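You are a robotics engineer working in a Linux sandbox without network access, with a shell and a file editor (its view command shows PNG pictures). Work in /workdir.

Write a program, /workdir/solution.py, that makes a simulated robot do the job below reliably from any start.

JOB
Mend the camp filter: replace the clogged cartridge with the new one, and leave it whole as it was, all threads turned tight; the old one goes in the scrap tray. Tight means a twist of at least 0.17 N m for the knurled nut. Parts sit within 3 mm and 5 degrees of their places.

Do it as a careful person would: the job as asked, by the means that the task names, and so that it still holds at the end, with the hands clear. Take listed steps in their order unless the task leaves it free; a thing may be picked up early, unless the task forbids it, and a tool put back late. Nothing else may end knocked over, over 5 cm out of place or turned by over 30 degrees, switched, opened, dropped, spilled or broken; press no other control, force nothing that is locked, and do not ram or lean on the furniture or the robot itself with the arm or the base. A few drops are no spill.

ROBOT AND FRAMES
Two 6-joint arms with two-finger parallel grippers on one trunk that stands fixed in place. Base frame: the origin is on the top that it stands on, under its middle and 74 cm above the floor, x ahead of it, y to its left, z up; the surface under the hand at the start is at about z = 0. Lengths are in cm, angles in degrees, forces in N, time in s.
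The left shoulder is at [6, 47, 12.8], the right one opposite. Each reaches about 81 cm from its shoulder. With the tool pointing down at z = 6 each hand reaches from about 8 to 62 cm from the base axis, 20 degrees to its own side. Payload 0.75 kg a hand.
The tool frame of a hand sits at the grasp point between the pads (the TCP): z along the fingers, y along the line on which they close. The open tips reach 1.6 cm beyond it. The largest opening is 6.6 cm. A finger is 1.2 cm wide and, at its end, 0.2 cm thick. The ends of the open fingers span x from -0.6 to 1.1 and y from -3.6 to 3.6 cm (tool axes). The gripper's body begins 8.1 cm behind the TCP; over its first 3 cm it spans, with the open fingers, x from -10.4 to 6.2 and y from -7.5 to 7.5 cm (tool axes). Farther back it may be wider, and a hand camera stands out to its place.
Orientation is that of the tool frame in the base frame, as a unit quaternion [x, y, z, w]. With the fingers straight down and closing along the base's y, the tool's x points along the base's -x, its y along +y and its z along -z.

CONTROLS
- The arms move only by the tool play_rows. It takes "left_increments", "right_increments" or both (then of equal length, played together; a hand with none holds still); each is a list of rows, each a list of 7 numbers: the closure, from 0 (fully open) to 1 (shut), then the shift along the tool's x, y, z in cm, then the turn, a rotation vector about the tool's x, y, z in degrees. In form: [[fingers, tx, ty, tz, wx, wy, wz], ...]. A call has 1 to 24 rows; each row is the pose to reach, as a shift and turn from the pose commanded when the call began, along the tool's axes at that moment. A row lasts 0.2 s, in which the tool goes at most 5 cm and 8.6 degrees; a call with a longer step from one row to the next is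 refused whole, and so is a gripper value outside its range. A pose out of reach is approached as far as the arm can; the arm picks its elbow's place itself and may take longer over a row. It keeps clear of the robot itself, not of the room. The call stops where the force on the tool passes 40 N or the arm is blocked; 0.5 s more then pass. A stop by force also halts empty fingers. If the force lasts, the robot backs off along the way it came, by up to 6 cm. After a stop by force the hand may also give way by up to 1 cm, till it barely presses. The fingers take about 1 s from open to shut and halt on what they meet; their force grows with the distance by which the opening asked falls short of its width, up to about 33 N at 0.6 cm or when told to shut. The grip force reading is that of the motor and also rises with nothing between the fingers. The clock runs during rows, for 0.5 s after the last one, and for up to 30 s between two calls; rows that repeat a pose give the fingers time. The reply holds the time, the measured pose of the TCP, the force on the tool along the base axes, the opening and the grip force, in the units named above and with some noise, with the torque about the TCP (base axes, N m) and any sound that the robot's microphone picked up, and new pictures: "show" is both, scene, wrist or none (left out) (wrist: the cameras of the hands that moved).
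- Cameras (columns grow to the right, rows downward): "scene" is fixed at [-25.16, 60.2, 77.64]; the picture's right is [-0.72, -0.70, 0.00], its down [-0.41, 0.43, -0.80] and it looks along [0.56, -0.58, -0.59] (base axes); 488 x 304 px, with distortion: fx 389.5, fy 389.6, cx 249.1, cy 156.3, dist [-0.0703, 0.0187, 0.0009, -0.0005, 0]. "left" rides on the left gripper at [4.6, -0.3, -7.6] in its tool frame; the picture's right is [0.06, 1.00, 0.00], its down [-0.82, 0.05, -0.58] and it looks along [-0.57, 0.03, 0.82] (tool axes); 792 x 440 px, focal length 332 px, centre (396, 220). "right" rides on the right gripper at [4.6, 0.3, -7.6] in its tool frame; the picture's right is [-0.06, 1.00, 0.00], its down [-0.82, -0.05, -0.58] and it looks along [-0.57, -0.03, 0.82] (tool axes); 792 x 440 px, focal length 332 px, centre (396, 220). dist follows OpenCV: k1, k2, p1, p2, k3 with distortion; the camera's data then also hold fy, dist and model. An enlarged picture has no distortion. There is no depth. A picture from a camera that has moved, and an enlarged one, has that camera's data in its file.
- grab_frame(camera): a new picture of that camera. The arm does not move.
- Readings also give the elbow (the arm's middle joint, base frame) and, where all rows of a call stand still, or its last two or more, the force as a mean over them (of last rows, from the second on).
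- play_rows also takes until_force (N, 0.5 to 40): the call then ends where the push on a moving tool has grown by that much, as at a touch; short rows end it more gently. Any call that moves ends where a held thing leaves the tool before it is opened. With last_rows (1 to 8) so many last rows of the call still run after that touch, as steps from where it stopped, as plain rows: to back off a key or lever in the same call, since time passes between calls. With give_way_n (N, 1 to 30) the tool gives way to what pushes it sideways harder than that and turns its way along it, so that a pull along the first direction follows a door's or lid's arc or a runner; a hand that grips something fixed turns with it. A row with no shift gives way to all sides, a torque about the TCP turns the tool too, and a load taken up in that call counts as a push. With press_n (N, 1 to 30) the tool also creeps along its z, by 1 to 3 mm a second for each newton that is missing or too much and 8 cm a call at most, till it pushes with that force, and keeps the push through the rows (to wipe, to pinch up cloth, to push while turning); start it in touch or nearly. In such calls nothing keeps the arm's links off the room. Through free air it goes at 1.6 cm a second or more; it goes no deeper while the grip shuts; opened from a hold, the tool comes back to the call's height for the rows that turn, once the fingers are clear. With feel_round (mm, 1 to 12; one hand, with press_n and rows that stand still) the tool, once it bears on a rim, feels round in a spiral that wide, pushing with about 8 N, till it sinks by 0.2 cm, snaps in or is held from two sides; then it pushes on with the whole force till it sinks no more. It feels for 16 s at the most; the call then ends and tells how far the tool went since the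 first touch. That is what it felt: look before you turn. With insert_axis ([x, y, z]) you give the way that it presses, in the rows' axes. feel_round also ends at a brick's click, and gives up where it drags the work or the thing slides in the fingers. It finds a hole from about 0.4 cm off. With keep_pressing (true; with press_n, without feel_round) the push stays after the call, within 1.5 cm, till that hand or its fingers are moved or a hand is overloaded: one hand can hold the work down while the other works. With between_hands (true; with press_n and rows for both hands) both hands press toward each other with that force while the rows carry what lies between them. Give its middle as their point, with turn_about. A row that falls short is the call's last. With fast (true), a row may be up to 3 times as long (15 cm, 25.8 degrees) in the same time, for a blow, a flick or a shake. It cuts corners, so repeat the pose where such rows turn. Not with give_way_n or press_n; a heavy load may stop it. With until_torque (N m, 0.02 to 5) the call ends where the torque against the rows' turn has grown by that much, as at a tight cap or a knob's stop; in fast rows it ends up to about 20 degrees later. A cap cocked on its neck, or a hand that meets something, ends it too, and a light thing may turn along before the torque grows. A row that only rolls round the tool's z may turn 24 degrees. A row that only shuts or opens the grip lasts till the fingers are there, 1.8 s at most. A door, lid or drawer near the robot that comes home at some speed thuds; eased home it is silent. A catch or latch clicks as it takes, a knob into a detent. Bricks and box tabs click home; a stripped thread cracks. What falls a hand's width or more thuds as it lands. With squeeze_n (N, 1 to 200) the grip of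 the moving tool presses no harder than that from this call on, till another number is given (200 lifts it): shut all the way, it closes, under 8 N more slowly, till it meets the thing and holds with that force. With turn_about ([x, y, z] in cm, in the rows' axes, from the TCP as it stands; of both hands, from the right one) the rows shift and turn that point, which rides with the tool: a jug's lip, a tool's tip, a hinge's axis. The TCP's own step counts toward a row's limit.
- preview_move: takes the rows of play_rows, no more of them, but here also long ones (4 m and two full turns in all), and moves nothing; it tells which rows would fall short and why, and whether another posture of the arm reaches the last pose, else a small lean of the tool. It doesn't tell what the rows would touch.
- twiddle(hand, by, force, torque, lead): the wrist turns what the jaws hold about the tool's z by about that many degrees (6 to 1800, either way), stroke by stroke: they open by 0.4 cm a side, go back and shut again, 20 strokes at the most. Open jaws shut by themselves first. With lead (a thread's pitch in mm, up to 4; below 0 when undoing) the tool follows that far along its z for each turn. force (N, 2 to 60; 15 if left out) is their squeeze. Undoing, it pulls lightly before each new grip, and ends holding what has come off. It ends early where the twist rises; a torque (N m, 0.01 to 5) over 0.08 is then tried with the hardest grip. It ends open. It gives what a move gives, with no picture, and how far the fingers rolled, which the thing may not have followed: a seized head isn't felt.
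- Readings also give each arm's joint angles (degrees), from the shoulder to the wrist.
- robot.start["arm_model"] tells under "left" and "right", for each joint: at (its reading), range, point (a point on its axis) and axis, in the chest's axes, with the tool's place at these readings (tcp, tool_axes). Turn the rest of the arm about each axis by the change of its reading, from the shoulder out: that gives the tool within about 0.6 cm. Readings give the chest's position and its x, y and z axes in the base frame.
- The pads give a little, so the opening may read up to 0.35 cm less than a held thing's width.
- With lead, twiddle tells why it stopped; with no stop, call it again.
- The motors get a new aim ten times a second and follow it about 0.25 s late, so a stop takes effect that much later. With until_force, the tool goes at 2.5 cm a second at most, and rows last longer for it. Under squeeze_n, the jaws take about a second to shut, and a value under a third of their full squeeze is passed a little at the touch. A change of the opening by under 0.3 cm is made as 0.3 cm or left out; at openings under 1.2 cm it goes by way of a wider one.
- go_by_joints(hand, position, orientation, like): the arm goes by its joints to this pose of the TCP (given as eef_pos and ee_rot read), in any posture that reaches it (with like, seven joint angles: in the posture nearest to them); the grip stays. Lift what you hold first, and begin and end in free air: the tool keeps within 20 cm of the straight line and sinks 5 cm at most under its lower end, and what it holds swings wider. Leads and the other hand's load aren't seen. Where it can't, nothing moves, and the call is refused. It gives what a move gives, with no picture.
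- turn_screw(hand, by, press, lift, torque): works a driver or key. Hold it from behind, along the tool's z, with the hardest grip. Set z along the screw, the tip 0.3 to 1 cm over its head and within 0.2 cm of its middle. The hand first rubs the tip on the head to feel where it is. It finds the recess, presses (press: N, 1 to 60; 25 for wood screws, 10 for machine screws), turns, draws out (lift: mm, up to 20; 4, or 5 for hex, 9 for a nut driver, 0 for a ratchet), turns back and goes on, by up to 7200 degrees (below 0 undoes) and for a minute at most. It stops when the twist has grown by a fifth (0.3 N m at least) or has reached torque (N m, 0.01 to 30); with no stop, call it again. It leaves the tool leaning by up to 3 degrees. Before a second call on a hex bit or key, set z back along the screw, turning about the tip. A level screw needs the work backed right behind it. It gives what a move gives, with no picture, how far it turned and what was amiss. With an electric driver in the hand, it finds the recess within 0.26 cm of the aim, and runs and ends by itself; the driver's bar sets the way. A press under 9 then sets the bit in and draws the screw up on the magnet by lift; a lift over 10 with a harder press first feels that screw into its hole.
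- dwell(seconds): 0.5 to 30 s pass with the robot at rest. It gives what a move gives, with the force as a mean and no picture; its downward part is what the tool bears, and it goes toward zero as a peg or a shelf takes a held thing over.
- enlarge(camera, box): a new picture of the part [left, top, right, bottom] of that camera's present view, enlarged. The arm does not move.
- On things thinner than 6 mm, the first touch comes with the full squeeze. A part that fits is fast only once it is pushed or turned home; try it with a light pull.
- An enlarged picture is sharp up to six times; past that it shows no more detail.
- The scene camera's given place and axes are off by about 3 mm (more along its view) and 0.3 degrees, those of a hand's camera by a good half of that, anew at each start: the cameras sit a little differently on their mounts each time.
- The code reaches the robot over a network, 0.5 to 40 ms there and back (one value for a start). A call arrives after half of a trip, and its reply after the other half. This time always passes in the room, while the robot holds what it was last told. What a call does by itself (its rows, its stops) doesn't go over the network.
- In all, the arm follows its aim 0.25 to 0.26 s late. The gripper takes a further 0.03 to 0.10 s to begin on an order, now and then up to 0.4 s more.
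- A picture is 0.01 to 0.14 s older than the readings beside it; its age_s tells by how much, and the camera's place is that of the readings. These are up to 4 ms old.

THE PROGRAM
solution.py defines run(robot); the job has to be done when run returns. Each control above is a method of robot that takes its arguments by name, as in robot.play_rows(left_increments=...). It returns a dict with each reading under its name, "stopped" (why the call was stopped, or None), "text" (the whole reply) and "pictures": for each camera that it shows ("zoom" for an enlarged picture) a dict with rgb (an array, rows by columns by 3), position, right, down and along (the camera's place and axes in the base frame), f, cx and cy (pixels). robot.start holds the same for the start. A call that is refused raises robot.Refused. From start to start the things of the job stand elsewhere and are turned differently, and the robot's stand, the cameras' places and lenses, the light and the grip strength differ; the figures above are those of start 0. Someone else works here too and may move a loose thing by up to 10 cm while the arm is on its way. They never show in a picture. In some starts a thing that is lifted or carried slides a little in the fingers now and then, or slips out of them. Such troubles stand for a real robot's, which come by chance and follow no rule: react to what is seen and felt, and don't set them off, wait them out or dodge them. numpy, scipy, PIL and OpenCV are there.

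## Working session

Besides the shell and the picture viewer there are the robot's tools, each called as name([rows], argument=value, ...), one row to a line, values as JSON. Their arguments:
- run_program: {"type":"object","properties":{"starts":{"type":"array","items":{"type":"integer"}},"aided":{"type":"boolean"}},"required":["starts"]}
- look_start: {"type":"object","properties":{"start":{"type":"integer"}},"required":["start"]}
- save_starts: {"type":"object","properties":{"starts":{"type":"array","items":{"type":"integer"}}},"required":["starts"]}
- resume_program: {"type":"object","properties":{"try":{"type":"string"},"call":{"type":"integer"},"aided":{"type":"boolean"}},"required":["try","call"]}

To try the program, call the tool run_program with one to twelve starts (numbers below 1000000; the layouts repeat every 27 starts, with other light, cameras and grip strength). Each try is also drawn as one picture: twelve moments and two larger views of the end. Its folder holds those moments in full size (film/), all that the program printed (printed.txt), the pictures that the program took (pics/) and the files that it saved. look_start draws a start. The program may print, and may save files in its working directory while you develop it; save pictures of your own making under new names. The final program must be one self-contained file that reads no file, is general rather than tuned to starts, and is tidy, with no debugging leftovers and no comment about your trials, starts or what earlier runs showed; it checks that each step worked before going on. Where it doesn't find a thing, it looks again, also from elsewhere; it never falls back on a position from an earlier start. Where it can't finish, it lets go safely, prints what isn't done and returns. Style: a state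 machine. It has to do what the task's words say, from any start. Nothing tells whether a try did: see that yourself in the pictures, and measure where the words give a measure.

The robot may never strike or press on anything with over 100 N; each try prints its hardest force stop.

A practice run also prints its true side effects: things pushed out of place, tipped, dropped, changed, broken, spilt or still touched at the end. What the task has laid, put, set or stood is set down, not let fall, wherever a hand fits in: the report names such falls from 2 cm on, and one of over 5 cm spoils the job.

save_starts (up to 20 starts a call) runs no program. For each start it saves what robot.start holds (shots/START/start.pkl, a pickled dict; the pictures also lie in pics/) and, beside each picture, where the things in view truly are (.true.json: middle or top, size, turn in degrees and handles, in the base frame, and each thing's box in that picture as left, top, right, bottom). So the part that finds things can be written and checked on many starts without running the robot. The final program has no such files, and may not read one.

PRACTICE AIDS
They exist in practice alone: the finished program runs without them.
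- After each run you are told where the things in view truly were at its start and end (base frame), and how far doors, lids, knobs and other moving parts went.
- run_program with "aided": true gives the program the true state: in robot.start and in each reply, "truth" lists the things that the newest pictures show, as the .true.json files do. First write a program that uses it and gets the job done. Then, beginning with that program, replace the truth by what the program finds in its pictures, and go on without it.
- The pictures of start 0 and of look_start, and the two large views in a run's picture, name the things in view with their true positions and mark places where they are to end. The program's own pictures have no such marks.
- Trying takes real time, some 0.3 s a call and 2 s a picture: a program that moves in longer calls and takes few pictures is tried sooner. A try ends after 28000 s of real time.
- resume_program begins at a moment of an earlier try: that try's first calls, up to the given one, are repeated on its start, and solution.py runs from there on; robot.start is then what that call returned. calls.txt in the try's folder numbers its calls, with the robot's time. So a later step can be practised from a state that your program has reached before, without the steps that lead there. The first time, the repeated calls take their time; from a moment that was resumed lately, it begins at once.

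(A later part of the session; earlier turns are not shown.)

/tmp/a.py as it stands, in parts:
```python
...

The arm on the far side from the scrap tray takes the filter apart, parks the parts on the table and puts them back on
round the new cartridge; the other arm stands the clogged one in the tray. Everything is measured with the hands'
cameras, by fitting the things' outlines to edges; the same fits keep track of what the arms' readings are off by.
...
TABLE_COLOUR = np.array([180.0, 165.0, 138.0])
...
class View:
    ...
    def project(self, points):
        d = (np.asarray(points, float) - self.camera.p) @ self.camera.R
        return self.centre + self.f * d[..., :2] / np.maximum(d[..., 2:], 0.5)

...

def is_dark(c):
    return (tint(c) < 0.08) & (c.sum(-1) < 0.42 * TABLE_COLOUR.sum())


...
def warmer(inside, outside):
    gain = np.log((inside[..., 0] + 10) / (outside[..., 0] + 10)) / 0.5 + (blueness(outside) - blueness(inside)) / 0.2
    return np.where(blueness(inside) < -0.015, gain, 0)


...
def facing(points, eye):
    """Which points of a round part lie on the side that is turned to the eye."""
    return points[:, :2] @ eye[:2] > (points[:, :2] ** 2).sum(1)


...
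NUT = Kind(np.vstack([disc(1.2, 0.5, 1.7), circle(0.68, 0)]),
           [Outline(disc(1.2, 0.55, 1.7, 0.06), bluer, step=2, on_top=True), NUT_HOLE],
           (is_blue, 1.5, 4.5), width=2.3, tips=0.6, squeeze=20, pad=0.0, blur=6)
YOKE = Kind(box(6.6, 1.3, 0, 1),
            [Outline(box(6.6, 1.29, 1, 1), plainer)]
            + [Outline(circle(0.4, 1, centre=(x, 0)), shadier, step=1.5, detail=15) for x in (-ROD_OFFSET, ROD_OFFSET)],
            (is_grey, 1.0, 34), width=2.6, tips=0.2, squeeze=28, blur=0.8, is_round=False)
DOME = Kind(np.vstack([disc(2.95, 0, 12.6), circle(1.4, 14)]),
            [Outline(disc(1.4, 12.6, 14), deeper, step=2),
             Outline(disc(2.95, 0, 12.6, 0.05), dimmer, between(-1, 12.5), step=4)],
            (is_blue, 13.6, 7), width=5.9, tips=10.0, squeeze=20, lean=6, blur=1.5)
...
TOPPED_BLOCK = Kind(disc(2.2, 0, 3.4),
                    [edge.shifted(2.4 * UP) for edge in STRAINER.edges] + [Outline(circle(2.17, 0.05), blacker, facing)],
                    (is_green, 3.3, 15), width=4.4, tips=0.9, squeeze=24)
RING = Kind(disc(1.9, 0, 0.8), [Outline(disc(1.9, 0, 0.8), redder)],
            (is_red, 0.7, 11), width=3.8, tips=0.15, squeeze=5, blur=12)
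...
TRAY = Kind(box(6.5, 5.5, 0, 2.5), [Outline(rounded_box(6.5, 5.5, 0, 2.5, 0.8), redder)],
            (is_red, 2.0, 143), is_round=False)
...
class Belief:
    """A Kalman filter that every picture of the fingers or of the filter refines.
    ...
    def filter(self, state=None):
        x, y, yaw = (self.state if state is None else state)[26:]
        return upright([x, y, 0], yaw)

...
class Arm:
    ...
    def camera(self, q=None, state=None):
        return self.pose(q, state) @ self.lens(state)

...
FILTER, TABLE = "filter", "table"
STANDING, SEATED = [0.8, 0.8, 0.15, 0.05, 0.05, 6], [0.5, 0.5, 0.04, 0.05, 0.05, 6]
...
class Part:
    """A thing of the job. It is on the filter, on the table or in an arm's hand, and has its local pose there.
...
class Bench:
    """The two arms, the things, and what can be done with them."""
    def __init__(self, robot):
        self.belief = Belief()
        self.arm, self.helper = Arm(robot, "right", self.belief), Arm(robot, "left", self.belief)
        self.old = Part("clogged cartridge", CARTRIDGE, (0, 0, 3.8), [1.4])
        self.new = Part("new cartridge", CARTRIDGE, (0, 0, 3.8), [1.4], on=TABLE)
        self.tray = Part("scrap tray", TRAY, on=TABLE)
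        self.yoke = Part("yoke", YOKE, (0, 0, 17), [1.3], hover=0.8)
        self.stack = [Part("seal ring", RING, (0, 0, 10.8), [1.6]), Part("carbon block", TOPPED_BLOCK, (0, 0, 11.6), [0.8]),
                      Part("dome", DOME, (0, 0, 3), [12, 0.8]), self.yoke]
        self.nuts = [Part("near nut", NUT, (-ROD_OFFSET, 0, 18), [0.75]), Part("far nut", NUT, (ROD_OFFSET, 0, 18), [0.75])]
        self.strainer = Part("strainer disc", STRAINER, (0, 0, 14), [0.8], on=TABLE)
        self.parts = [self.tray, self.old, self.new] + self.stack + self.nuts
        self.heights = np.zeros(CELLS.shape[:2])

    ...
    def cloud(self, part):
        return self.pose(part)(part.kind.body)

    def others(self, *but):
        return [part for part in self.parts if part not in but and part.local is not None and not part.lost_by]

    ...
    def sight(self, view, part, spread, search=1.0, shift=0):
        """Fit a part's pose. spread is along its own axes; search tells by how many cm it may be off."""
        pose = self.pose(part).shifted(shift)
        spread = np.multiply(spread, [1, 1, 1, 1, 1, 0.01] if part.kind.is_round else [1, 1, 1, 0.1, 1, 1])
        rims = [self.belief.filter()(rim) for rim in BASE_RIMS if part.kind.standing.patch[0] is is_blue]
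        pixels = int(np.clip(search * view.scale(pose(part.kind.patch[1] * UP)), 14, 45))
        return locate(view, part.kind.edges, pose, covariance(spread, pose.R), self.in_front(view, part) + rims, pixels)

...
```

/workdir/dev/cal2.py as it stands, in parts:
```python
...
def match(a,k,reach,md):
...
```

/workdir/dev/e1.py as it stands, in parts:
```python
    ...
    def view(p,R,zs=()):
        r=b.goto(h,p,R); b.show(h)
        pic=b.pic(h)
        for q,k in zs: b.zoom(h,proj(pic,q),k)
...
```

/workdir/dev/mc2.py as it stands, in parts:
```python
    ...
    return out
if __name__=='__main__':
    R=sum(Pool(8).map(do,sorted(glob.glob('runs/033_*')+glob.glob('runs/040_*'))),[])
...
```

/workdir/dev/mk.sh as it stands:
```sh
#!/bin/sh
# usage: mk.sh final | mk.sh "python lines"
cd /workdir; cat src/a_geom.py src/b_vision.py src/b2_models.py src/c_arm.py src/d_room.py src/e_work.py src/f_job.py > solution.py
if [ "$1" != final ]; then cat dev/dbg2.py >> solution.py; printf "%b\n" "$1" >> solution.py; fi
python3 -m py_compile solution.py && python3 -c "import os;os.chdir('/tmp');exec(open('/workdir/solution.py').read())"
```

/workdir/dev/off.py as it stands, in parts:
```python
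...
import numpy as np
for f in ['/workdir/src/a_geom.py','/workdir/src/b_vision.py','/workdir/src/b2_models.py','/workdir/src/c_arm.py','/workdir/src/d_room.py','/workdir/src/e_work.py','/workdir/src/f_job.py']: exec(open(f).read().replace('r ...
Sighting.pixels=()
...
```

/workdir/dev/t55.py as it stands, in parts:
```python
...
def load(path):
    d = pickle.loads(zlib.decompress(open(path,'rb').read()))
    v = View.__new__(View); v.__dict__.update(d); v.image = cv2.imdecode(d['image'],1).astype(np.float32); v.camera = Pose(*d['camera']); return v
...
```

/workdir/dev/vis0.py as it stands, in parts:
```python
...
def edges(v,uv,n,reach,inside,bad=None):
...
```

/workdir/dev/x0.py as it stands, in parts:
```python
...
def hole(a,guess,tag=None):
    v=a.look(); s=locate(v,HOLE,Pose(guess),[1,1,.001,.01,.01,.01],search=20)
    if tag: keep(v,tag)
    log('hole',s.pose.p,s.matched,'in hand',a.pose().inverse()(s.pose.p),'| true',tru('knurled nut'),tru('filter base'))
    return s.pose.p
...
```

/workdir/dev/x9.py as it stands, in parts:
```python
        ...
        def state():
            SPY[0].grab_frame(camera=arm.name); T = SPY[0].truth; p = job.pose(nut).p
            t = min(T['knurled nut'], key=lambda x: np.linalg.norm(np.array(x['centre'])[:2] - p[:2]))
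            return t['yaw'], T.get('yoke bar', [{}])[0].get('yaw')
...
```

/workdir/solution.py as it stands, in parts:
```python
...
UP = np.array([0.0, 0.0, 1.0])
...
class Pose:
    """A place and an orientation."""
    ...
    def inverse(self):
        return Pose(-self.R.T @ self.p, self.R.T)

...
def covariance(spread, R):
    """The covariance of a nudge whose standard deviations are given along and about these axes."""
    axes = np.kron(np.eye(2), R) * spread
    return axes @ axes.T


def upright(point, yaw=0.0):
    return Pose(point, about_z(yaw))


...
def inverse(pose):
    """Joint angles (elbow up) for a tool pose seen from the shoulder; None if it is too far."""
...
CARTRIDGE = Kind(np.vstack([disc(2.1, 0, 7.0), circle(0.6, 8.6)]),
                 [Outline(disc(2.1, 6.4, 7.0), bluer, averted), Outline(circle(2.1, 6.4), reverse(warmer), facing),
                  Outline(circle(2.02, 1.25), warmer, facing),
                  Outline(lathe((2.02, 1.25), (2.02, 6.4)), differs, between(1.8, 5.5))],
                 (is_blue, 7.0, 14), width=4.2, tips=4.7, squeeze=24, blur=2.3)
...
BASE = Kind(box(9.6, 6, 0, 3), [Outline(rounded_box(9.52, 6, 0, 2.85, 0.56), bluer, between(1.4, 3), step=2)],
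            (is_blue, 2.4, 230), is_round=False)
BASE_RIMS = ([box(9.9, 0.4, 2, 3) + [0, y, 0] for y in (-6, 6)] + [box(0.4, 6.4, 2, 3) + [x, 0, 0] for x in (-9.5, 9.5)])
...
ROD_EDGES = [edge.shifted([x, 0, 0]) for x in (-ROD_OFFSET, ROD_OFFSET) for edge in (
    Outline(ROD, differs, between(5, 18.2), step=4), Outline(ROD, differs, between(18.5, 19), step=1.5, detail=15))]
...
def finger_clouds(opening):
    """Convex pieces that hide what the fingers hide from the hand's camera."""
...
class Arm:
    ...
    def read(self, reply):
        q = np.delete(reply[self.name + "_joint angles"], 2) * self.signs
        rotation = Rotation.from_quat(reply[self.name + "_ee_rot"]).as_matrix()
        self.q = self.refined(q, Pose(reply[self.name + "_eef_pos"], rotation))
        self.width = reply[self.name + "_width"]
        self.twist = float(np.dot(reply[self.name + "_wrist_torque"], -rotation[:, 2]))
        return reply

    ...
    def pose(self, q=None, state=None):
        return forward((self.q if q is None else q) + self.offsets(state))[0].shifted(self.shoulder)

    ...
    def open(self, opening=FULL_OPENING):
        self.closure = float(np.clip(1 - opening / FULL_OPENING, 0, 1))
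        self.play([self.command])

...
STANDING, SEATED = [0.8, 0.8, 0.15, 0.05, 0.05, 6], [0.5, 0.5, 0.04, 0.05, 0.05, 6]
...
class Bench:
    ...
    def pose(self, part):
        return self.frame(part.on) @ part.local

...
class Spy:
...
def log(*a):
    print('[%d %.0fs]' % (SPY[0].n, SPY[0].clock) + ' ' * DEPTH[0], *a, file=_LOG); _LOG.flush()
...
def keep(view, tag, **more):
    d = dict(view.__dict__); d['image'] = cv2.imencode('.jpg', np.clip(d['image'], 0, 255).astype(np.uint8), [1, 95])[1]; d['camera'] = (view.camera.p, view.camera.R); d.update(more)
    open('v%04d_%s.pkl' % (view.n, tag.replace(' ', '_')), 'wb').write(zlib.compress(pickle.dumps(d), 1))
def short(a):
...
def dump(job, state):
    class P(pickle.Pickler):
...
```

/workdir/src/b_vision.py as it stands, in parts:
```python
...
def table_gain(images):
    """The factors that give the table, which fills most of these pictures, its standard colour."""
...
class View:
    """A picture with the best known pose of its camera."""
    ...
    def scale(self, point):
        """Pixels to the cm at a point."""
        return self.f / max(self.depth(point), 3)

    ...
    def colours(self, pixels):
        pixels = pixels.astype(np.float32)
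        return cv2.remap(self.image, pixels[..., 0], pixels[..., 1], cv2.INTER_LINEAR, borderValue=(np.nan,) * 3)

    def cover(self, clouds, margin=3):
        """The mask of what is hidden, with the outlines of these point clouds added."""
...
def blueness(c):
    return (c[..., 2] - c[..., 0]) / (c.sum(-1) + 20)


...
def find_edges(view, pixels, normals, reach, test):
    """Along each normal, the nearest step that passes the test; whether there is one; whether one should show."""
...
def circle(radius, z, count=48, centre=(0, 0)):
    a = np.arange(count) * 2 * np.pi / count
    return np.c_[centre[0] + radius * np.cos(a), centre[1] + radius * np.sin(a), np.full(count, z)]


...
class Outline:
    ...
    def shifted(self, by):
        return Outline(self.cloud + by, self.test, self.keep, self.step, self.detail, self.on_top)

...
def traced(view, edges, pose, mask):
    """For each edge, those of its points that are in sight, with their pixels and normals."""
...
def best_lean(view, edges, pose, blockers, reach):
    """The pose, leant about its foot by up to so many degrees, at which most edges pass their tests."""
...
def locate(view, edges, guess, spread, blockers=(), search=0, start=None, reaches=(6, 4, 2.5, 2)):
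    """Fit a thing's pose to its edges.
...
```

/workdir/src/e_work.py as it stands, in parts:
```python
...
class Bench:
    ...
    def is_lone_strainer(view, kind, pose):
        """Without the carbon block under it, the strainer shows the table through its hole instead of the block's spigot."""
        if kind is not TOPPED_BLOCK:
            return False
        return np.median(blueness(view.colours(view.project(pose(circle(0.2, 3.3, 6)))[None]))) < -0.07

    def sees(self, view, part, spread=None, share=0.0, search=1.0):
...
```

View /tmp/m.png

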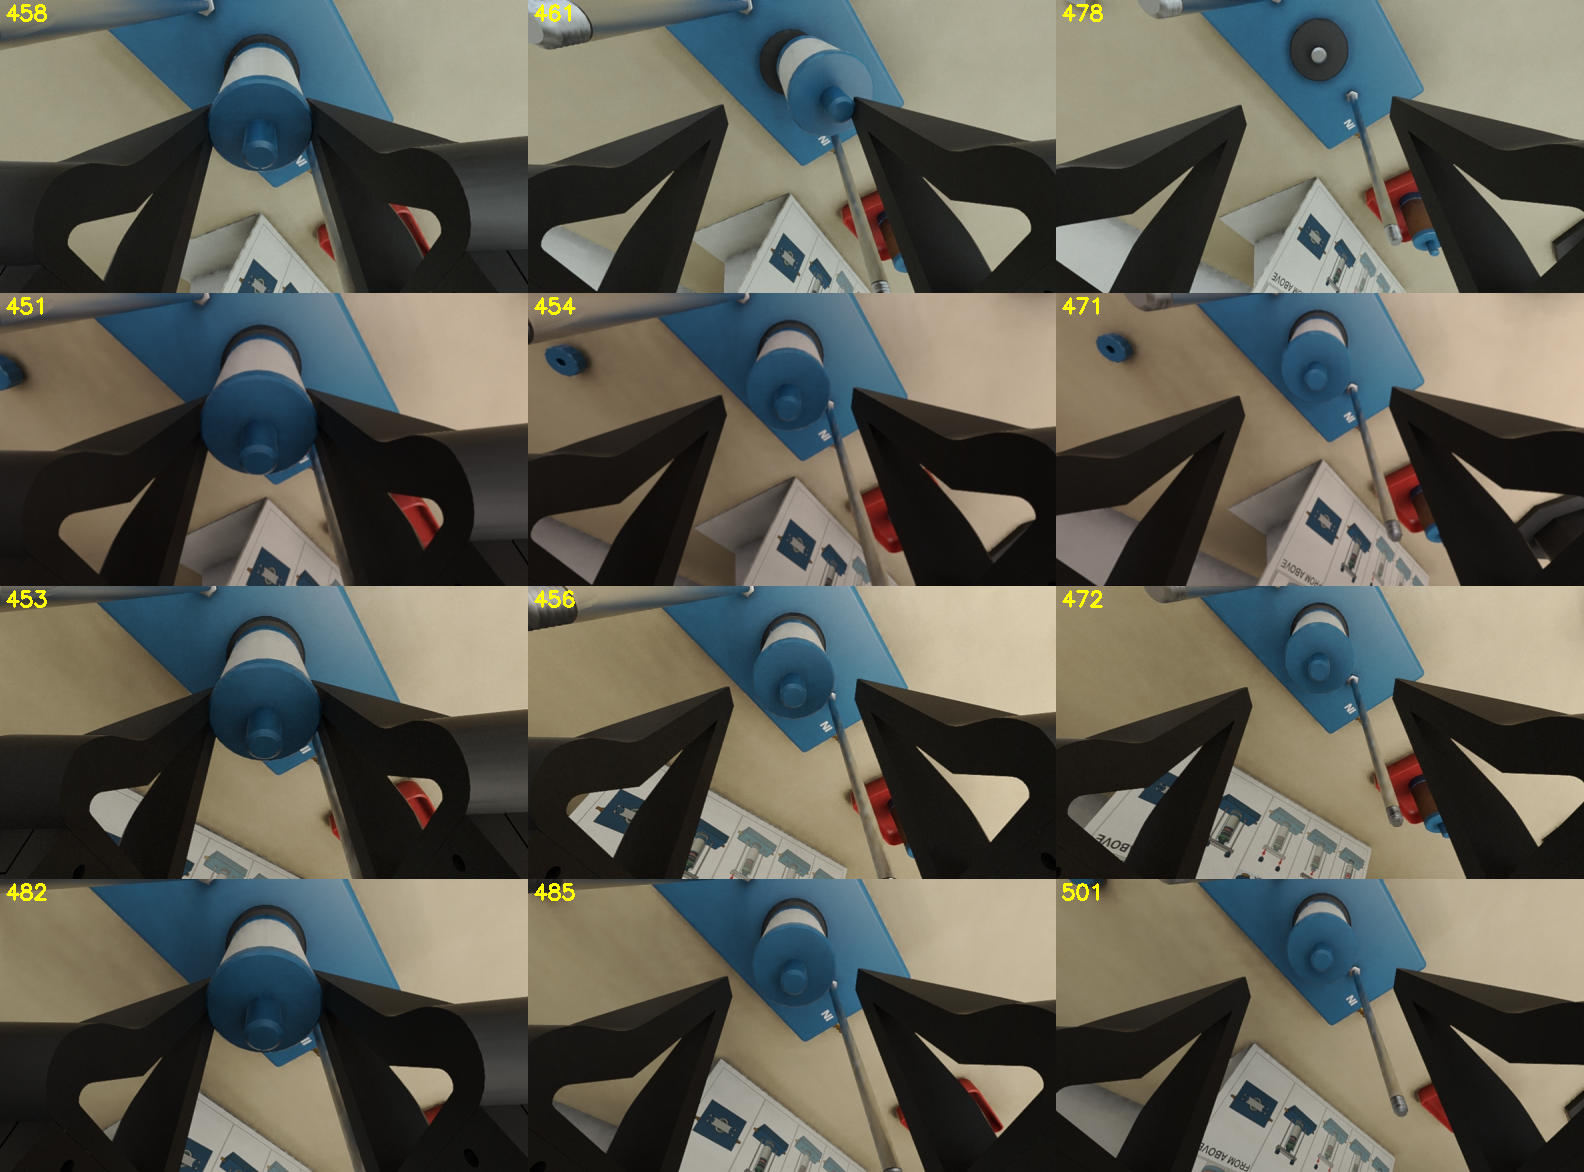

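```bash
cd /workdir && cp final_v4.py solution.py && sed -n 1,66p src/b_vision.py && cat > dev/t56.py <<'E'
import glob, json, os, sys
os.chdir('/tmp'); exec(open(sys.argv[1]).read())
np.set_printoptions(precision=2, suppress=True, linewidth=200)
def pic(run, i):
    d = json.load(open(f'/workdir/runs/{run}/pics/{i}_right.json')); d['rgb'] = cv2.imread(f'/workdir/runs/{run}/pics/{i}_right.png')[..., ::-1]; return d
def gain(run):
    ids = sorted(int(os.path.basename(f).split('_')[0]) for f in glob.glob(f'/workdir/runs/{run}/pics/*_right.png'))[1:7]
    return table_gain([View(pic(run, '%03d' % i)).image for i in ids])
def setup(run, i, xy, width=5.7):
    v = View(pic(run, i), gain(run))
    mount = Pose([4.6, 0.3, -7.6], np.array([[-0.06, 1, 0], [-0.82, -0.05, -0.58], [-0.57, -0.03, 0.82]]).T)
    hand = v.camera @ mount.inverse(); v.hidden = v.cover([hand(c) for c in finger_clouds(width)])
    F = upright([*xy, 0], 90); best = None
    for dx in (-2, 0, 2):
      for dy in (-2, 0, 2):
        s = locate(v, BASE.edges, F.shifted([dx, dy, 0]), [2, 2, 1, 4, 4, 6], [F(CARTRIDGE.body + 3.8 * UP)], 60, reaches=(10, 6, 4, 2.5, 2))
        p = best_lean(v, ROD_EDGES, s.pose, [], 6)
        s = locate(v, BASE.edges + ROD_EDGES, F, [2, 2, 1, 4, 4, 6], [s.pose(CARTRIDGE.body + 3.8 * UP)], start=p)
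        if best is None or s.matched > best.matched: best = s
    v.camera = F @ best.pose.inverse() @ v.camera
    return v, F, best
CASES = [('060_start414', 454, (22, -5)), ('060_start414', 471, (22, -5)), ('060_start421', 456, (27, -15)), ('060_start421', 472, (27, -15)), ('060_start423', 485, (27, -7)), ('060_start423', 501, (27, -7))]
if __name__ == '__main__':
  out = []
  for run, i, xy in CASES:
    v, F, b = setup(run, i, xy); P = F @ Pose([0, 0, 3.8]); rims = [F(r) for r in BASE_RIMS]
    s = locate(v, CARTRIDGE.edges, P, covariance(np.multiply(SEATED, [1, 1, 1, 1, 1, .01]), P.R), rims, int(np.clip(v.scale(P(7 * UP)), 14, 45)))
    print(run, i, 'gain', gain(run), 'base', b.matched, '%.2f' % b.share, 'cart', s.matched, s.expected, '%.2f' % s.share, (F.inverse() @ s.pose).p)
    im = np.clip(v.image[..., ::-1], 0, 255).astype(np.uint8).copy(); im = cv2.resize(im, None, fx=2, fy=2)
    for e, pts, px, n in traced(v, CARTRIDGE.edges, P, v.cover(rims)):
        seen, found, due = find_edges(v, px, n, 4, e.test)
        ins, outs = v.colours((px - 3 * n)[None])[0], v.colours((px + 3 * n)[None])[0]
        print('   edge', CARTRIDGE.edges.index(e), len(px), found.sum(), due.sum(), 'blueness in/out %.3f %.3f' % (np.median(blueness(ins)), np.median(blueness(outs))))
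        for q, f, d in zip(px, found, due): cv2.circle(im, tuple((2 * q).astype(int)), 2, (0, 255, 0) if f else (0, 0, 255) if d else (0, 255, 255), -1)
    out.append(im[:440, 560:1060])
  cv2.imwrite('/tmp/m.png', np.vstack([np.hstack(out[0::2]), np.hstack(out[1::2])]))
E
python3 dev/t56.py /workdir/final_v4.py
```

```text
# ---------------------------------------------------------------- pictures and edges

TABLE_COLOUR = np.array([180.0, 165.0, 138.0])


def table_gain(images):
    """The factors that give the table, which fills most of these pictures, its standard colour."""
    colours = np.vstack([image[::4, ::4].reshape(-1, 3) for image in images])
    colours = colours[colours.sum(1) > 0.6 * np.percentile(colours.sum(1), 90)]
    hues = np.c_[blueness(colours), redness(colours)]
    usual = np.median(hues[hues[:, 0] < np.percentile(hues[:, 0], 70)], axis=0)
    return TABLE_COLOUR / np.median(colours[np.abs(hues - usual).max(1) < 0.015], axis=0)


class View:
    """A picture with the best known pose of its camera."""

    def __init__(self, picture, gain=1.0):
        self.image = (np.asarray(picture["rgb"]) * gain).astype(np.float32)
        self.f = picture["f"]
        self.centre = np.array([picture["cx"], picture["cy"]]) - 0.5
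        axes = np.array([picture["right"], picture["down"], picture["along"]]).T
        self.camera = Pose(picture["position"], Rotation.from_matrix(axes).as_matrix())
        self.hidden = np.zeros(self.image.shape[:2], np.uint8)

    def project(self, points):
        d = (np.asarray(points, float) - self.camera.p) @ self.camera.R
        return self.centre + self.f * d[..., :2] / np.maximum(d[..., 2:], 0.5)

    def depth(self, points):
        return (points - self.camera.p) @ self.camera.axis

    def scale(self, point):
        """Pixels to the cm at a point."""
        return self.f / max(self.depth(point), 3)

    def on_level(self, pixels, z):
        """Where the rays through these pixels meet the level z."""
        q = (np.asarray(pixels, float) - self.centre) / self.f
        rays = np.concatenate([q, np.ones_like(q[..., :1])], -1) @ self.camera.R.T
        return self.camera.p + rays * (z - self.camera.p[2]) / np.minimum(rays[..., 2:], -1e-3)

    def colours(self, pixels):
        pixels = pixels.astype(np.float32)
        return cv2.remap(self.image, pixels[..., 0], pixels[..., 1], cv2.INTER_LINEAR, borderValue=(np.nan,) * 3)

    def cover(self, clouds, margin=3):
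        """The mask of what is hidden, with the outlines of these point clouds added."""
        mask = self.hidden.copy()
        for cloud in clouds:
            cloud = cloud[self.depth(cloud) > 0.5]
            if len(cloud) > 2:
                hull = cv2.convexHull(np.round(self.project(cloud)).astype(np.int32))
                cv2.fillConvexPoly(mask, hull, 1)
                cv2.polylines(mask, [hull], True, 1, 2 * margin + 1)
        return mask

    def patches(self, test, z, blockers=()):
        """The patches of one colour, laid on the level z: (pose along the long side, area) of each."""
        mask = test(cv2.GaussianBlur(self.image, (0, 0), 1)) & (self.cover(blockers) == 0)
        mask = cv2.morphologyEx(mask.astype(np.uint8), cv2.MORPH_CLOSE, np.ones((5, 5), np.uint8))
        mask = cv2.morphologyEx(mask, cv2.MORPH_OPEN, np.ones((3, 3), np.uint8))
        for contour in cv2.findContours(mask, cv2.RETR_EXTERNAL, cv2.CHAIN_APPROX_SIMPLE)[0]:
            rim = cv2.convexHull(self.on_level(contour[:, 0], z)[:, :2].astype(np.float32))
            middle, (length, width), angle = cv2.minAreaRect(rim)
060_start414 454 gain [1.27 1.33 1.35] base 388 0.92 cart 27 103 0.26 [-0.15  0.07  3.82]
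   edge 0 54 3 3 blueness in/out 0.238 0.292
   edge 1 48 8 48 blueness in/out 0.263 0.024
   edge 2 34 6 34 blueness in/out -0.010 0.111
   edge 3 19 19 19 blueness in/out 0.200 0.093
060_start414 471 gain [1.27 1.33 1.35] base 419 0.96 cart 19 87 0.22 [-0.06  0.08  3.81]
   edge 0 66 5 5 blueness in/out 0.286 0.289
   edge 1 40 4 40 blueness in/out 0.271 0.008
   edge 2 29 5 29 blueness in/out -0.010 0.087
   edge 3 13 13 13 blueness in/out 0.286 0.167
060_start421 456 gain [1.08 1.08 1.13] base 389 0.89 cart 22 96 0.23 [-0.    0.02  3.87]
   edge 0 63 3 3 blueness in/out 0.266 0.266
   edge 1 45 10 45 blueness in/out 0.199 -0.010
   edge 2 32 6 32 blueness in/out -0.011 0.178
   edge 3 15 15 15 blueness in/out 0.156 0.038
060_start421 472 gain [1.08 1.08 1.13] base 409 0.97 cart 19 82 0.23 [-0.13  0.11  3.87]
   edge 0 72 5 5 blueness in/out 0.253 0.273
   edge 1 38 7 38 blueness in/out 0.246 0.017
   edge 2 29 5 29 blueness in/out -0.008 0.077
   edge 3 12 12 12 blueness in/out 0.259 0.053
060_start423 485 gain [1.21 1.2  1.25] base 414 0.97 cart 41 97 0.42 [-0.09  0.    3.83]
   edge 0 67 3 3 blueness in/out 0.249 0.271
   edge 1 46 14 46 blueness in/out 0.272 -0.003
   edge 2 33 12 33 blueness in/out -0.014 0.131
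   edge 3 16 16 16 blueness in/out 0.281 0.009
060_start423 501 gain [1.21 1.2  1.25] base 371 0.97 cart 18 82 0.22 [-0.09  0.07  3.85]
   edge 0 75 5 5 blueness in/out 0.268 0.268
   edge 1 38 6 38 blueness in/out 0.269 -0.007
   edge 2 28 4 28 blueness in/out -0.012 0.097
   edge 3 12 12 12 blueness in/out 0.264 0.042
```

View /tmp/m.png

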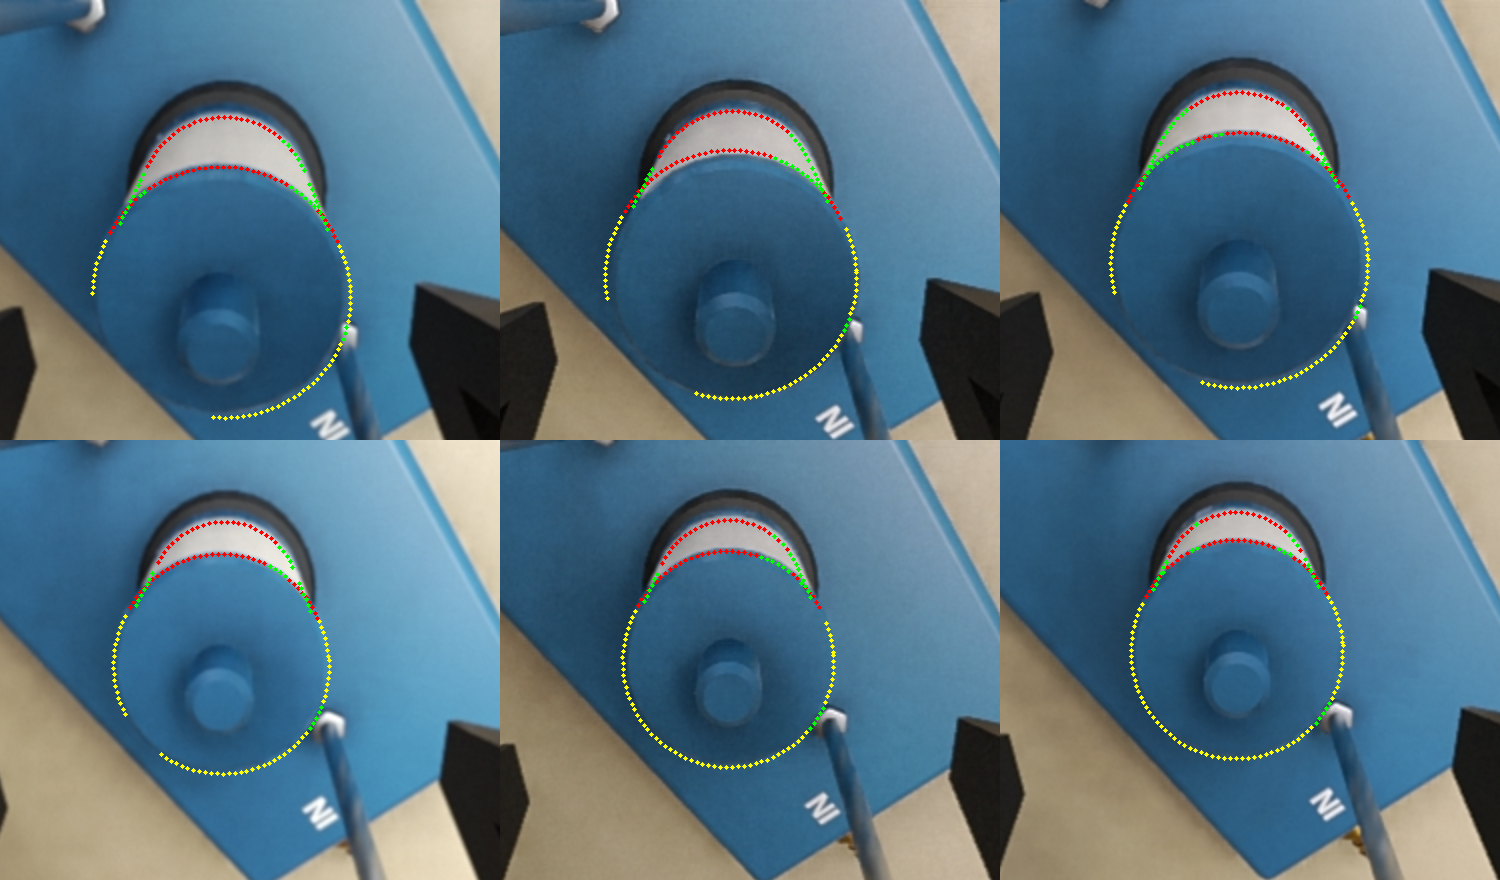

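```bash
cd /workdir && nproc && python3 - <<'E'
p='src/b_vision.py'; s=open(p).read()
old='''    return np.where(blueness(inside) < -0.015, gain, 0)
'''
new='''    return np.where((blueness(inside) < -0.015) | is_white(inside), gain, 0)
'''
assert old in s
s=s.replace(old,new)
s=s.replace('''def is_dark(c):''','''def is_white(c):
    return (blueness(c) < 0.04) & (c.sum(-1) > 0.6 * TABLE_COLOUR.sum())


def is_dark(c):''')
open(p,'w').write(s)
E
dev/mk.sh final && cp solution.py /tmp/a.py && cp final_v4.py solution.py && python3 dev/t56.py /tmp/a.py | grep -v edge
cat > dev/t57.py <<'E'
# margins of the colour tests: refit saved views under other tints
import glob, re, pickle, zlib, os, sys, time, random, collections
from multiprocessing import Pool
os.chdir('/tmp'); exec(open(sys.argv[1]).read()); cv2.setNumThreads(1)
np.set_printoptions(precision=2, suppress=True, linewidth=200)
def load(path):
    d = pickle.loads(zlib.decompress(open(path,'rb').read()))
    v = View.__new__(View); v.__dict__.update(d); v.image = cv2.imdecode(d['image'],1).astype(np.float32); v.camera = Pose(*d['camera']); return v
K = {'clogged cartridge': CARTRIDGE, 'new cartridge': CARTRIDGE, 'scrap tray': TRAY, 'yoke': YOKE, 'seal ring': RING, 'carbon block': TOPPED_BLOCK, 'dome': DOME, 'near nut': NUT, 'far nut': NUT}
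TINTS = dict(none=(1,1,1), blue=(.97,1,1.04), warm=(1.03,1,.96), green=(1,1.035,1), pink=(1,.965,1), dark=(.75,)*3, light=(1.25,)*3)
def bench(v):
    b = Bench.__new__(Bench); b.belief = Belief(); b.belief.state[26:] = v.filter; b.parts = []
    for n, (on, p, R) in v.parts.items():
        q = Part(n, K[n], on=TABLE); q.local = Pose(p, R); q.was = on; b.parts.append(q)
    b.tray = b.parts[0]; b.nuts = b.parts[-2:]
    return b
def one(job):
    path, name = job
    v = load(path)
    if 'strainer disc' in v.parts: return
    b = bench(v); image = v.image; out = []
    if name == 'filter':
        F = b.belief.filter(); blockers = [b.cloud(p) for p in b.others(b.tray)]
        edges = BASE.edges + ROD_EDGES + [e.shifted(F.inverse()(n.local.p)) for n in b.nuts if n.was == 'filter' for e in NUT.edges]
        for t in TINTS.values():
            v.image = np.clip(image * np.float32(t), 0, 255); out.append(locate(v, edges, F, [.3,.3,.2,.5,.5,.5], blockers, 14).share)
        return ('filter', ''), path, out
    part = next(p for p in b.parts if p.name == name)
    spread = SEATED if part.was == 'filter' else STANDING if part.was == 'table' else [.4,.4,.4,3,3,3]
    for t in TINTS.values():
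        v.image = np.clip(image * np.float32(t), 0, 255); s = b.sight(v, part, spread, 0.5 if part.was in ('left', 'right') else 1)
        out.append(s.share if s.sure or s.share <= 0.45 else 0.01)
    return (name.replace('near ', '').replace('far ', ''), part.was), path, out
jobs = []
for f in sorted(glob.glob('/workdir/runs/04[0-9]_start*/log.txt') + glob.glob('/workdir/runs/052_start*/log.txt')+ glob.glob('/workdir/runs/03[08]_start*/log.txt')):
    text = open(f).read()
    if 'DROPPED' in text: continue
    for l in text.split('\n'):
        m = re.match(r'\[(\d+) \d+s\] +(?:sees (.*?) True|(filter) ([rl]) True)', l)
        if m and (m[2] in K or m[3] and random.Random(l).random() < 0.08):
            for side in 'rl':
                q = f[:-7] + 'v%04d_%s.pkl' % (int(m[1]), side)
                if os.path.exists(q): jobs.append((q, m[2] or 'filter'))
jobs = sorted(set(jobs)); only = sys.argv[3:] 
if only: jobs = [j for j in jobs if any(o in j[1] for o in only)]
random.seed(1); random.shuffle(jobs); print(len(jobs), 'views'); jobs = jobs[:int(sys.argv[2])]
t0 = time.time()
with Pool(2) as pool: R = [r for r in pool.map(one, jobs, 8) if r]
pickle.dump(R, open('/tmp/t57.pk', 'wb'))
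G = collections.defaultdict(list)
for k, p, o in R: G[k].append(o)
print('%.0f s;' % (time.time() - t0), 'per tint: 2nd percentile of share / number not sure', list(TINTS))
for k in sorted(G):
    A = np.array(G[k]); print('%-28s %4d ' % (' '.join(k), len(A)), '  '.join('%.2f/%-3d' % (np.percentile(a, 2), (a <= (0.55 if k[0] == 'filter' else 0.45)).sum()) for a in A.T))
E
timeout 560 python3 dev/t57.py /tmp/a.py 2000
```

```text
2
060_start414 454 gain [1.27 1.33 1.35] base 388 0.92 cart 76 104 0.73 [-0.11 -0.    3.84]
060_start414 471 gain [1.27 1.33 1.35] base 419 0.96 cart 48 87 0.55 [-0.06  0.04  3.83]
060_start421 456 gain [1.08 1.08 1.13] base 389 0.89 cart 50 95 0.53 [0.02 0.01 3.85]
060_start421 472 gain [1.08 1.08 1.13] base 409 0.97 cart 60 83 0.72 [-0.08  0.07  3.83]
060_start423 485 gain [1.21 1.2  1.25] base 414 0.97 cart 84 97 0.87 [-0.09  0.02  3.85]
060_start423 501 gain [1.21 1.2  1.25] base 371 0.97 cart 56 82 0.68 [-0.05  0.05  3.82]
4569 views
175 s; per tint: 2nd percentile of share / number not sure ['none', 'blue', 'warm', 'green', 'pink', 'dark', 'light']
carbon block filter            50  0.84/0    0.82/0    0.01/2    0.84/0    0.83/0    0.84/0    0.84/0  
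carbon block right            123  0.81/0    0.81/0    0.81/1    0.82/0    0.81/0    0.81/0    0.82/0  
carbon block table             76  0.88/0    0.88/0    0.44/2    0.88/0    0.85/0    0.88/0    0.87/0  
clogged cartridge filter       39  0.78/0    0.77/0    0.77/0    0.78/0    0.77/0    0.77/0    0.78/0  
clogged cartridge left         33  0.45/2    0.44/1    0.42/2    0.44/2    0.44/2    0.43/2    0.41/2  
clogged cartridge right        30  0.88/0    0.89/0    0.88/0    0.88/0    0.88/0    0.88/0    0.88/0  
clogged cartridge table        85  0.56/2    0.56/2    0.52/2    0.56/2    0.57/2    0.56/2    0.56/2  
dome filter                    50  0.62/0    0.62/0    0.63/0    0.62/0    0.62/0    0.62/0    0.63/0  
dome right                    133  0.66/1    0.67/1    0.66/1    0.66/1    0.66/1    0.66/1    0.67/1  
dome table                     78  0.04/9    0.03/9    0.04/9    0.05/9    0.04/9    0.04/9    0.03/9  
filter                        138  0.74/2    0.77/2    0.70/2    0.74/2    0.74/2    0.74/2    0.74/2  
new cartridge filter           23  0.67/0    0.67/0    0.68/0    0.67/0    0.67/0    0.67/0    0.67/0  
new cartridge right           110  0.17/5    0.16/5    0.16/5    0.16/5    0.16/5    0.15/5    0.17/5  
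new cartridge table           107  0.10/9    0.09/9    0.10/9    0.10/9    0.10/9    0.10/9    0.08/9  
nut right                     211  0.65/0    0.64/0    0.60/0    0.66/0    0.65/0    0.64/0    0.67/0  
nut table                     124  0.74/0    0.79/0    0.72/0    0.74/0    0.74/0    0.73/0    0.74/0  
scrap tray table               28  0.82/0    0.75/0    0.84/0    0.75/0    0.83/0    0.81/0    0.83/0  
seal ring filter               47  0.97/0    0.97/0    0.97/0    0.97/0    0.97/0    0.97/0    0.97/0  
seal ring right               133  0.95/0    0.95/0    0.94/0    0.95/0    0.95/0    0.95/0    0.95/0  
seal ring table                79  0.98/0    0.99/0    0.98/0    0.99/0    0.98/0    0.98/0    0.98/0  
yoke filter                    58  0.91/0    0.91/0    0.75/0    0.92/0    0.91/0    0.91/0    0.91/0  
yoke right                    177  0.91/0    0.93/0    0.59/0    0.91/0    0.91/0    0.92/0    0.91/0  
yoke table                     68  0.94/0    0.96/0    0.65/0    0.95/0    0.95/0    0.95/0    0.94/0  
```

```bash
cd /workdir && sed -e 's#^for on in.*#pickle.dump(R,open("/tmp/t55.pk","wb")); sys.exit()\nfor on in ():#' dev/t55.py > /tmp/t55b.py && python3 /tmp/t55b.py && python3 - <<'E'
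import pickle, numpy as np, collections
R=pickle.load(open('/tmp/t55.pk','rb'))
A=np.array([r[3:] for r in R]); print(len(A))
for r in sorted(R,key=lambda r:r[6])[:22]: print(r[0],r[1],'scale %.0f bright %.2f tint %.3f green %.3f blue %.3f rel %.2f'%r[2:])
G=collections.defaultdict(list)
for r in R: G[r[0].split('/')[0]].append(r[6])
print(sorted(round(float(np.nanmedian(v)),3) for v in G.values()))
E
```

```text
1013
047_start113/v0487_r.pkl filter scale 29 bright 0.24 tint 0.057 green -0.022 blue -0.057 rel 0.46
052_start334/v0313_r.pkl filter scale 42 bright 0.17 tint 0.055 green -0.012 blue -0.055 rel 0.42
033_start17/v0310_r.pkl filter scale 41 bright 0.18 tint 0.055 green -0.006 blue -0.055 rel 0.43
052_start334/v0494_r.pkl right scale 42 bright 0.16 tint 0.057 green 0.002 blue -0.055 rel 0.41
038_start12/v0358_r.pkl right scale 43 bright 0.22 tint 0.054 green -0.024 blue -0.054 rel 0.51
039_start12/v0604_r.pkl right scale 43 bright 0.15 tint 0.054 green -0.010 blue -0.054 rel 0.40
038_start14/v0323_r.pkl right scale 42 bright 0.15 tint 0.054 green -0.022 blue -0.054 rel 0.41
040_start107/v0299_r.pkl table scale 31 bright 0.19 tint 0.053 green -0.018 blue -0.053 rel 0.42
040_start108/v0463_r.pkl right scale 42 bright 0.15 tint 0.053 green -0.007 blue -0.053 rel 0.43
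039_start12/v0598_r.pkl right scale 44 bright 0.15 tint 0.052 green -0.010 blue -0.052 rel 0.40
039_start20/v0592_r.pkl right scale 43 bright 0.14 tint 0.051 green -0.024 blue -0.051 rel 0.52
047_start113/v0302_r.pkl right scale 40 bright 0.13 tint 0.051 green -0.005 blue -0.051 rel 0.38
037_start17/v0602_r.pkl right scale 42 bright 0.16 tint 0.051 green -0.005 blue -0.051 rel 0.45
040_start108/v0455_r.pkl right scale 41 bright 0.17 tint 0.051 green -0.013 blue -0.051 rel 0.42
033_start12/v0478_r.pkl right scale 43 bright 0.16 tint 0.050 green -0.016 blue -0.050 rel 0.40
047_start118/v0480_r.pkl table scale 41 bright 0.24 tint 0.050 green -0.022 blue -0.050 rel 0.47
047_start113/v0484_r.pkl right scale 41 bright 0.17 tint 0.050 green -0.010 blue -0.050 rel 0.44
030_start9/v0457_r.pkl right scale 41 bright 0.16 tint 0.050 green -0.005 blue -0.050 rel 0.44
052_start334/v0501_r.pkl right scale 42 bright 0.17 tint 0.050 green -0.017 blue -0.050 rel 0.45
037_start17/v0592_r.pkl right scale 42 bright 0.16 tint 0.053 green 0.004 blue -0.049 rel 0.44
030_start14/v0444_r.pkl right scale 42 bright 0.13 tint 0.049 green -0.017 blue -0.049 rel 0.38
047_start211/v0490_r.pkl right scale 42 bright 0.12 tint 0.049 green -0.012 blue -0.049 rel 0.43
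[-0.047, -0.047, -0.046, -0.046, -0.044, -0.041, -0.041, -0.04, -0.04, -0.04, -0.04, -0.038, -0.037, -0.036, -0.034, -0.034, -0.033, -0.033, -0.033, -0.033, -0.033, -0.031, -0.03, -0.03, -0.03, -0.029, -0.029, -0.029, -0.029, -0.027, -0.027, -0.027, -0.027, -0.026, -0.026, -0.026, -0.025, -0.025, -0.024, -0.024, -0.024, -0.023, -0.023, -0.023, -0.023, -0.023, -0.022, -0.022, -0.022, -0.022, -0.022, -0.022, -0.019, -0.017, -0.017, -0.017, -0.015, -0.014, -0.014, -0.013, -0.012, -0.011, -0.009, -0.009, -0.009, -0.006, -0.005, -0.005, -0.005, -0.004, -0.002, -0.002, -0.002, -0.001, -0.001, 0.003, 0.005]
```

```bash
cd /workdir && python3 - <<'E'
p='src/e_work.py'; s=open(p).read()
old='''        return np.median(blueness(view.colours(view.project(pose(circle(0.2, 3.3, 6)))[None]))) < -0.07
'''
new='''        hole = np.median(view.colours(view.project(pose(circle(0.2, 3.3, 6)))[None])[0], axis=0)
        return blueness(hole) < -0.07 and hole.sum() > 0.4 * TABLE_COLOUR.sum()
'''
assert old in s
open(p,'w').write(s.replace(old,new))
import pickle
R=pickle.load(open('/tmp/t57.pk','rb'))
for k,p,o in sorted(R):
    if o[0]<0.6: print(k,p[14:],'%.2f'%o[0])
E
cat > dev/t58.py <<'E'
import sys
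src=open('/workdir/dev/t57.py').read(); sys.argv=[0,'/tmp/a.py']; exec(src[:src.index('def one')])
R=[r for r in pickle.load(open('/tmp/t57.pk','rb')) if r[0][0]=='new cartridge' and r[2][0]>0.6]
G=collections.defaultdict(list)
for k,path,o in R:
    v=load(path); b=bench(v); part=next(p for p in b.parts if p.name=='new cartridge'); P=b.pose(part)
    pts=circle(2.02,3.0); eye=P.inverse()(v.camera.p); pts=pts[np.argsort(-(pts[:,:2]@eye[:2]))[:14]]
    if not facing(pts,eye).all(): continue
    c=np.median(v.colours(v.project(P(pts))[None])[0],0)
    G[k[1]].append((c.sum()/TABLE_COLOUR.sum(), blueness(c)))
for k,A in G.items(): print(k,len(A),'bright',np.nanpercentile(np.array(A)[:,0],[0,3,50,100]),'blueness x100',100*np.nanpercentile(np.array(A)[:,1],[0,10,50,90,97,100]))
E
python3 dev/t58.py
```

```text
('clogged cartridge', 'left') 047_start115/v0434_l.pkl 0.45
('clogged cartridge', 'left') 047_start115/v0440_l.pkl 0.44
('clogged cartridge', 'table') 047_start115/v0428_l.pkl 0.21
('clogged cartridge', 'table') 047_start115/v0460_l.pkl 0.25
('dome', 'filter') 040_start106/v0290_r.pkl 0.59
('dome', 'right') 047_start113/v0503_r.pkl 0.52
('dome', 'right') 047_start116/v0512_r.pkl 0.15
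('dome', 'table') 043_start12/v0618_r.pkl 0.12
('dome', 'table') 043_start12/v0647_r.pkl 0.12
('dome', 'table') 043_start12/v0676_r.pkl 0.12
('dome', 'table') 043_start12/v0707_r.pkl 0.12
('dome', 'table') 044_start12/v0618_r.pkl 0.13
('dome', 'table') 044_start12/v0655_r.pkl 0.02
('dome', 'table') 044_start12/v0659_r.pkl 0.00
('dome', 'table') 045_start14/v0618_r.pkl 0.16
('dome', 'table') 047_start116/v0504_r.pkl 0.06
('filter', '') 040_start110/v0040_r.pkl 0.42
('filter', '') 047_start119/v0019_l.pkl 0.08
('new cartridge', 'right') 041_start104/v0104_r.pkl 0.06
('new cartridge', 'right') 041_start104/v0110_r.pkl 0.10
('new cartridge', 'right') 041_start104/v0131_r.pkl 0.24
('new cartridge', 'right') 047_start204/v0429_r.pkl 0.15
('new cartridge', 'right') 047_start204/v0453_r.pkl 0.25
('new cartridge', 'right') 047_start204/v0459_r.pkl 0.52
('new cartridge', 'table') 040_start104/v0079_r.pkl 0.15
('new cartridge', 'table') 040_start104/v0092_r.pkl 0.13
('new cartridge', 'table') 040_start104/v0105_r.pkl 0.16
('new cartridge', 'table') 041_start104/v0079_r.pkl 0.15
('new cartridge', 'table') 041_start104/v0098_r.pkl 0.13
('new cartridge', 'table') 041_start104/v0127_r.pkl 0.22
('new cartridge', 'table') 047_start204/v0412_r.pkl 0.10
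('new cartridge', 'table') 047_start204/v0416_r.pkl 0.08
('new cartridge', 'table') 047_start204/v0418_r.pkl 0.08
right 104 bright [0.77 0.96 1.09 1.24] blueness x100 [-7.88 -5.08 -3.66 -2.51 -2.14 -1.53]
table 98 bright [0.74 0.82 1.02 1.24] blueness x100 [-9.39 -5.81 -4.69 -3.43 -2.71 -0.9 ]
filter 23 bright [0.88 0.92 1.04 1.13] blueness x100 [-3.66 -2.97 -2.24  0.18  2.68  5.4 ]
```

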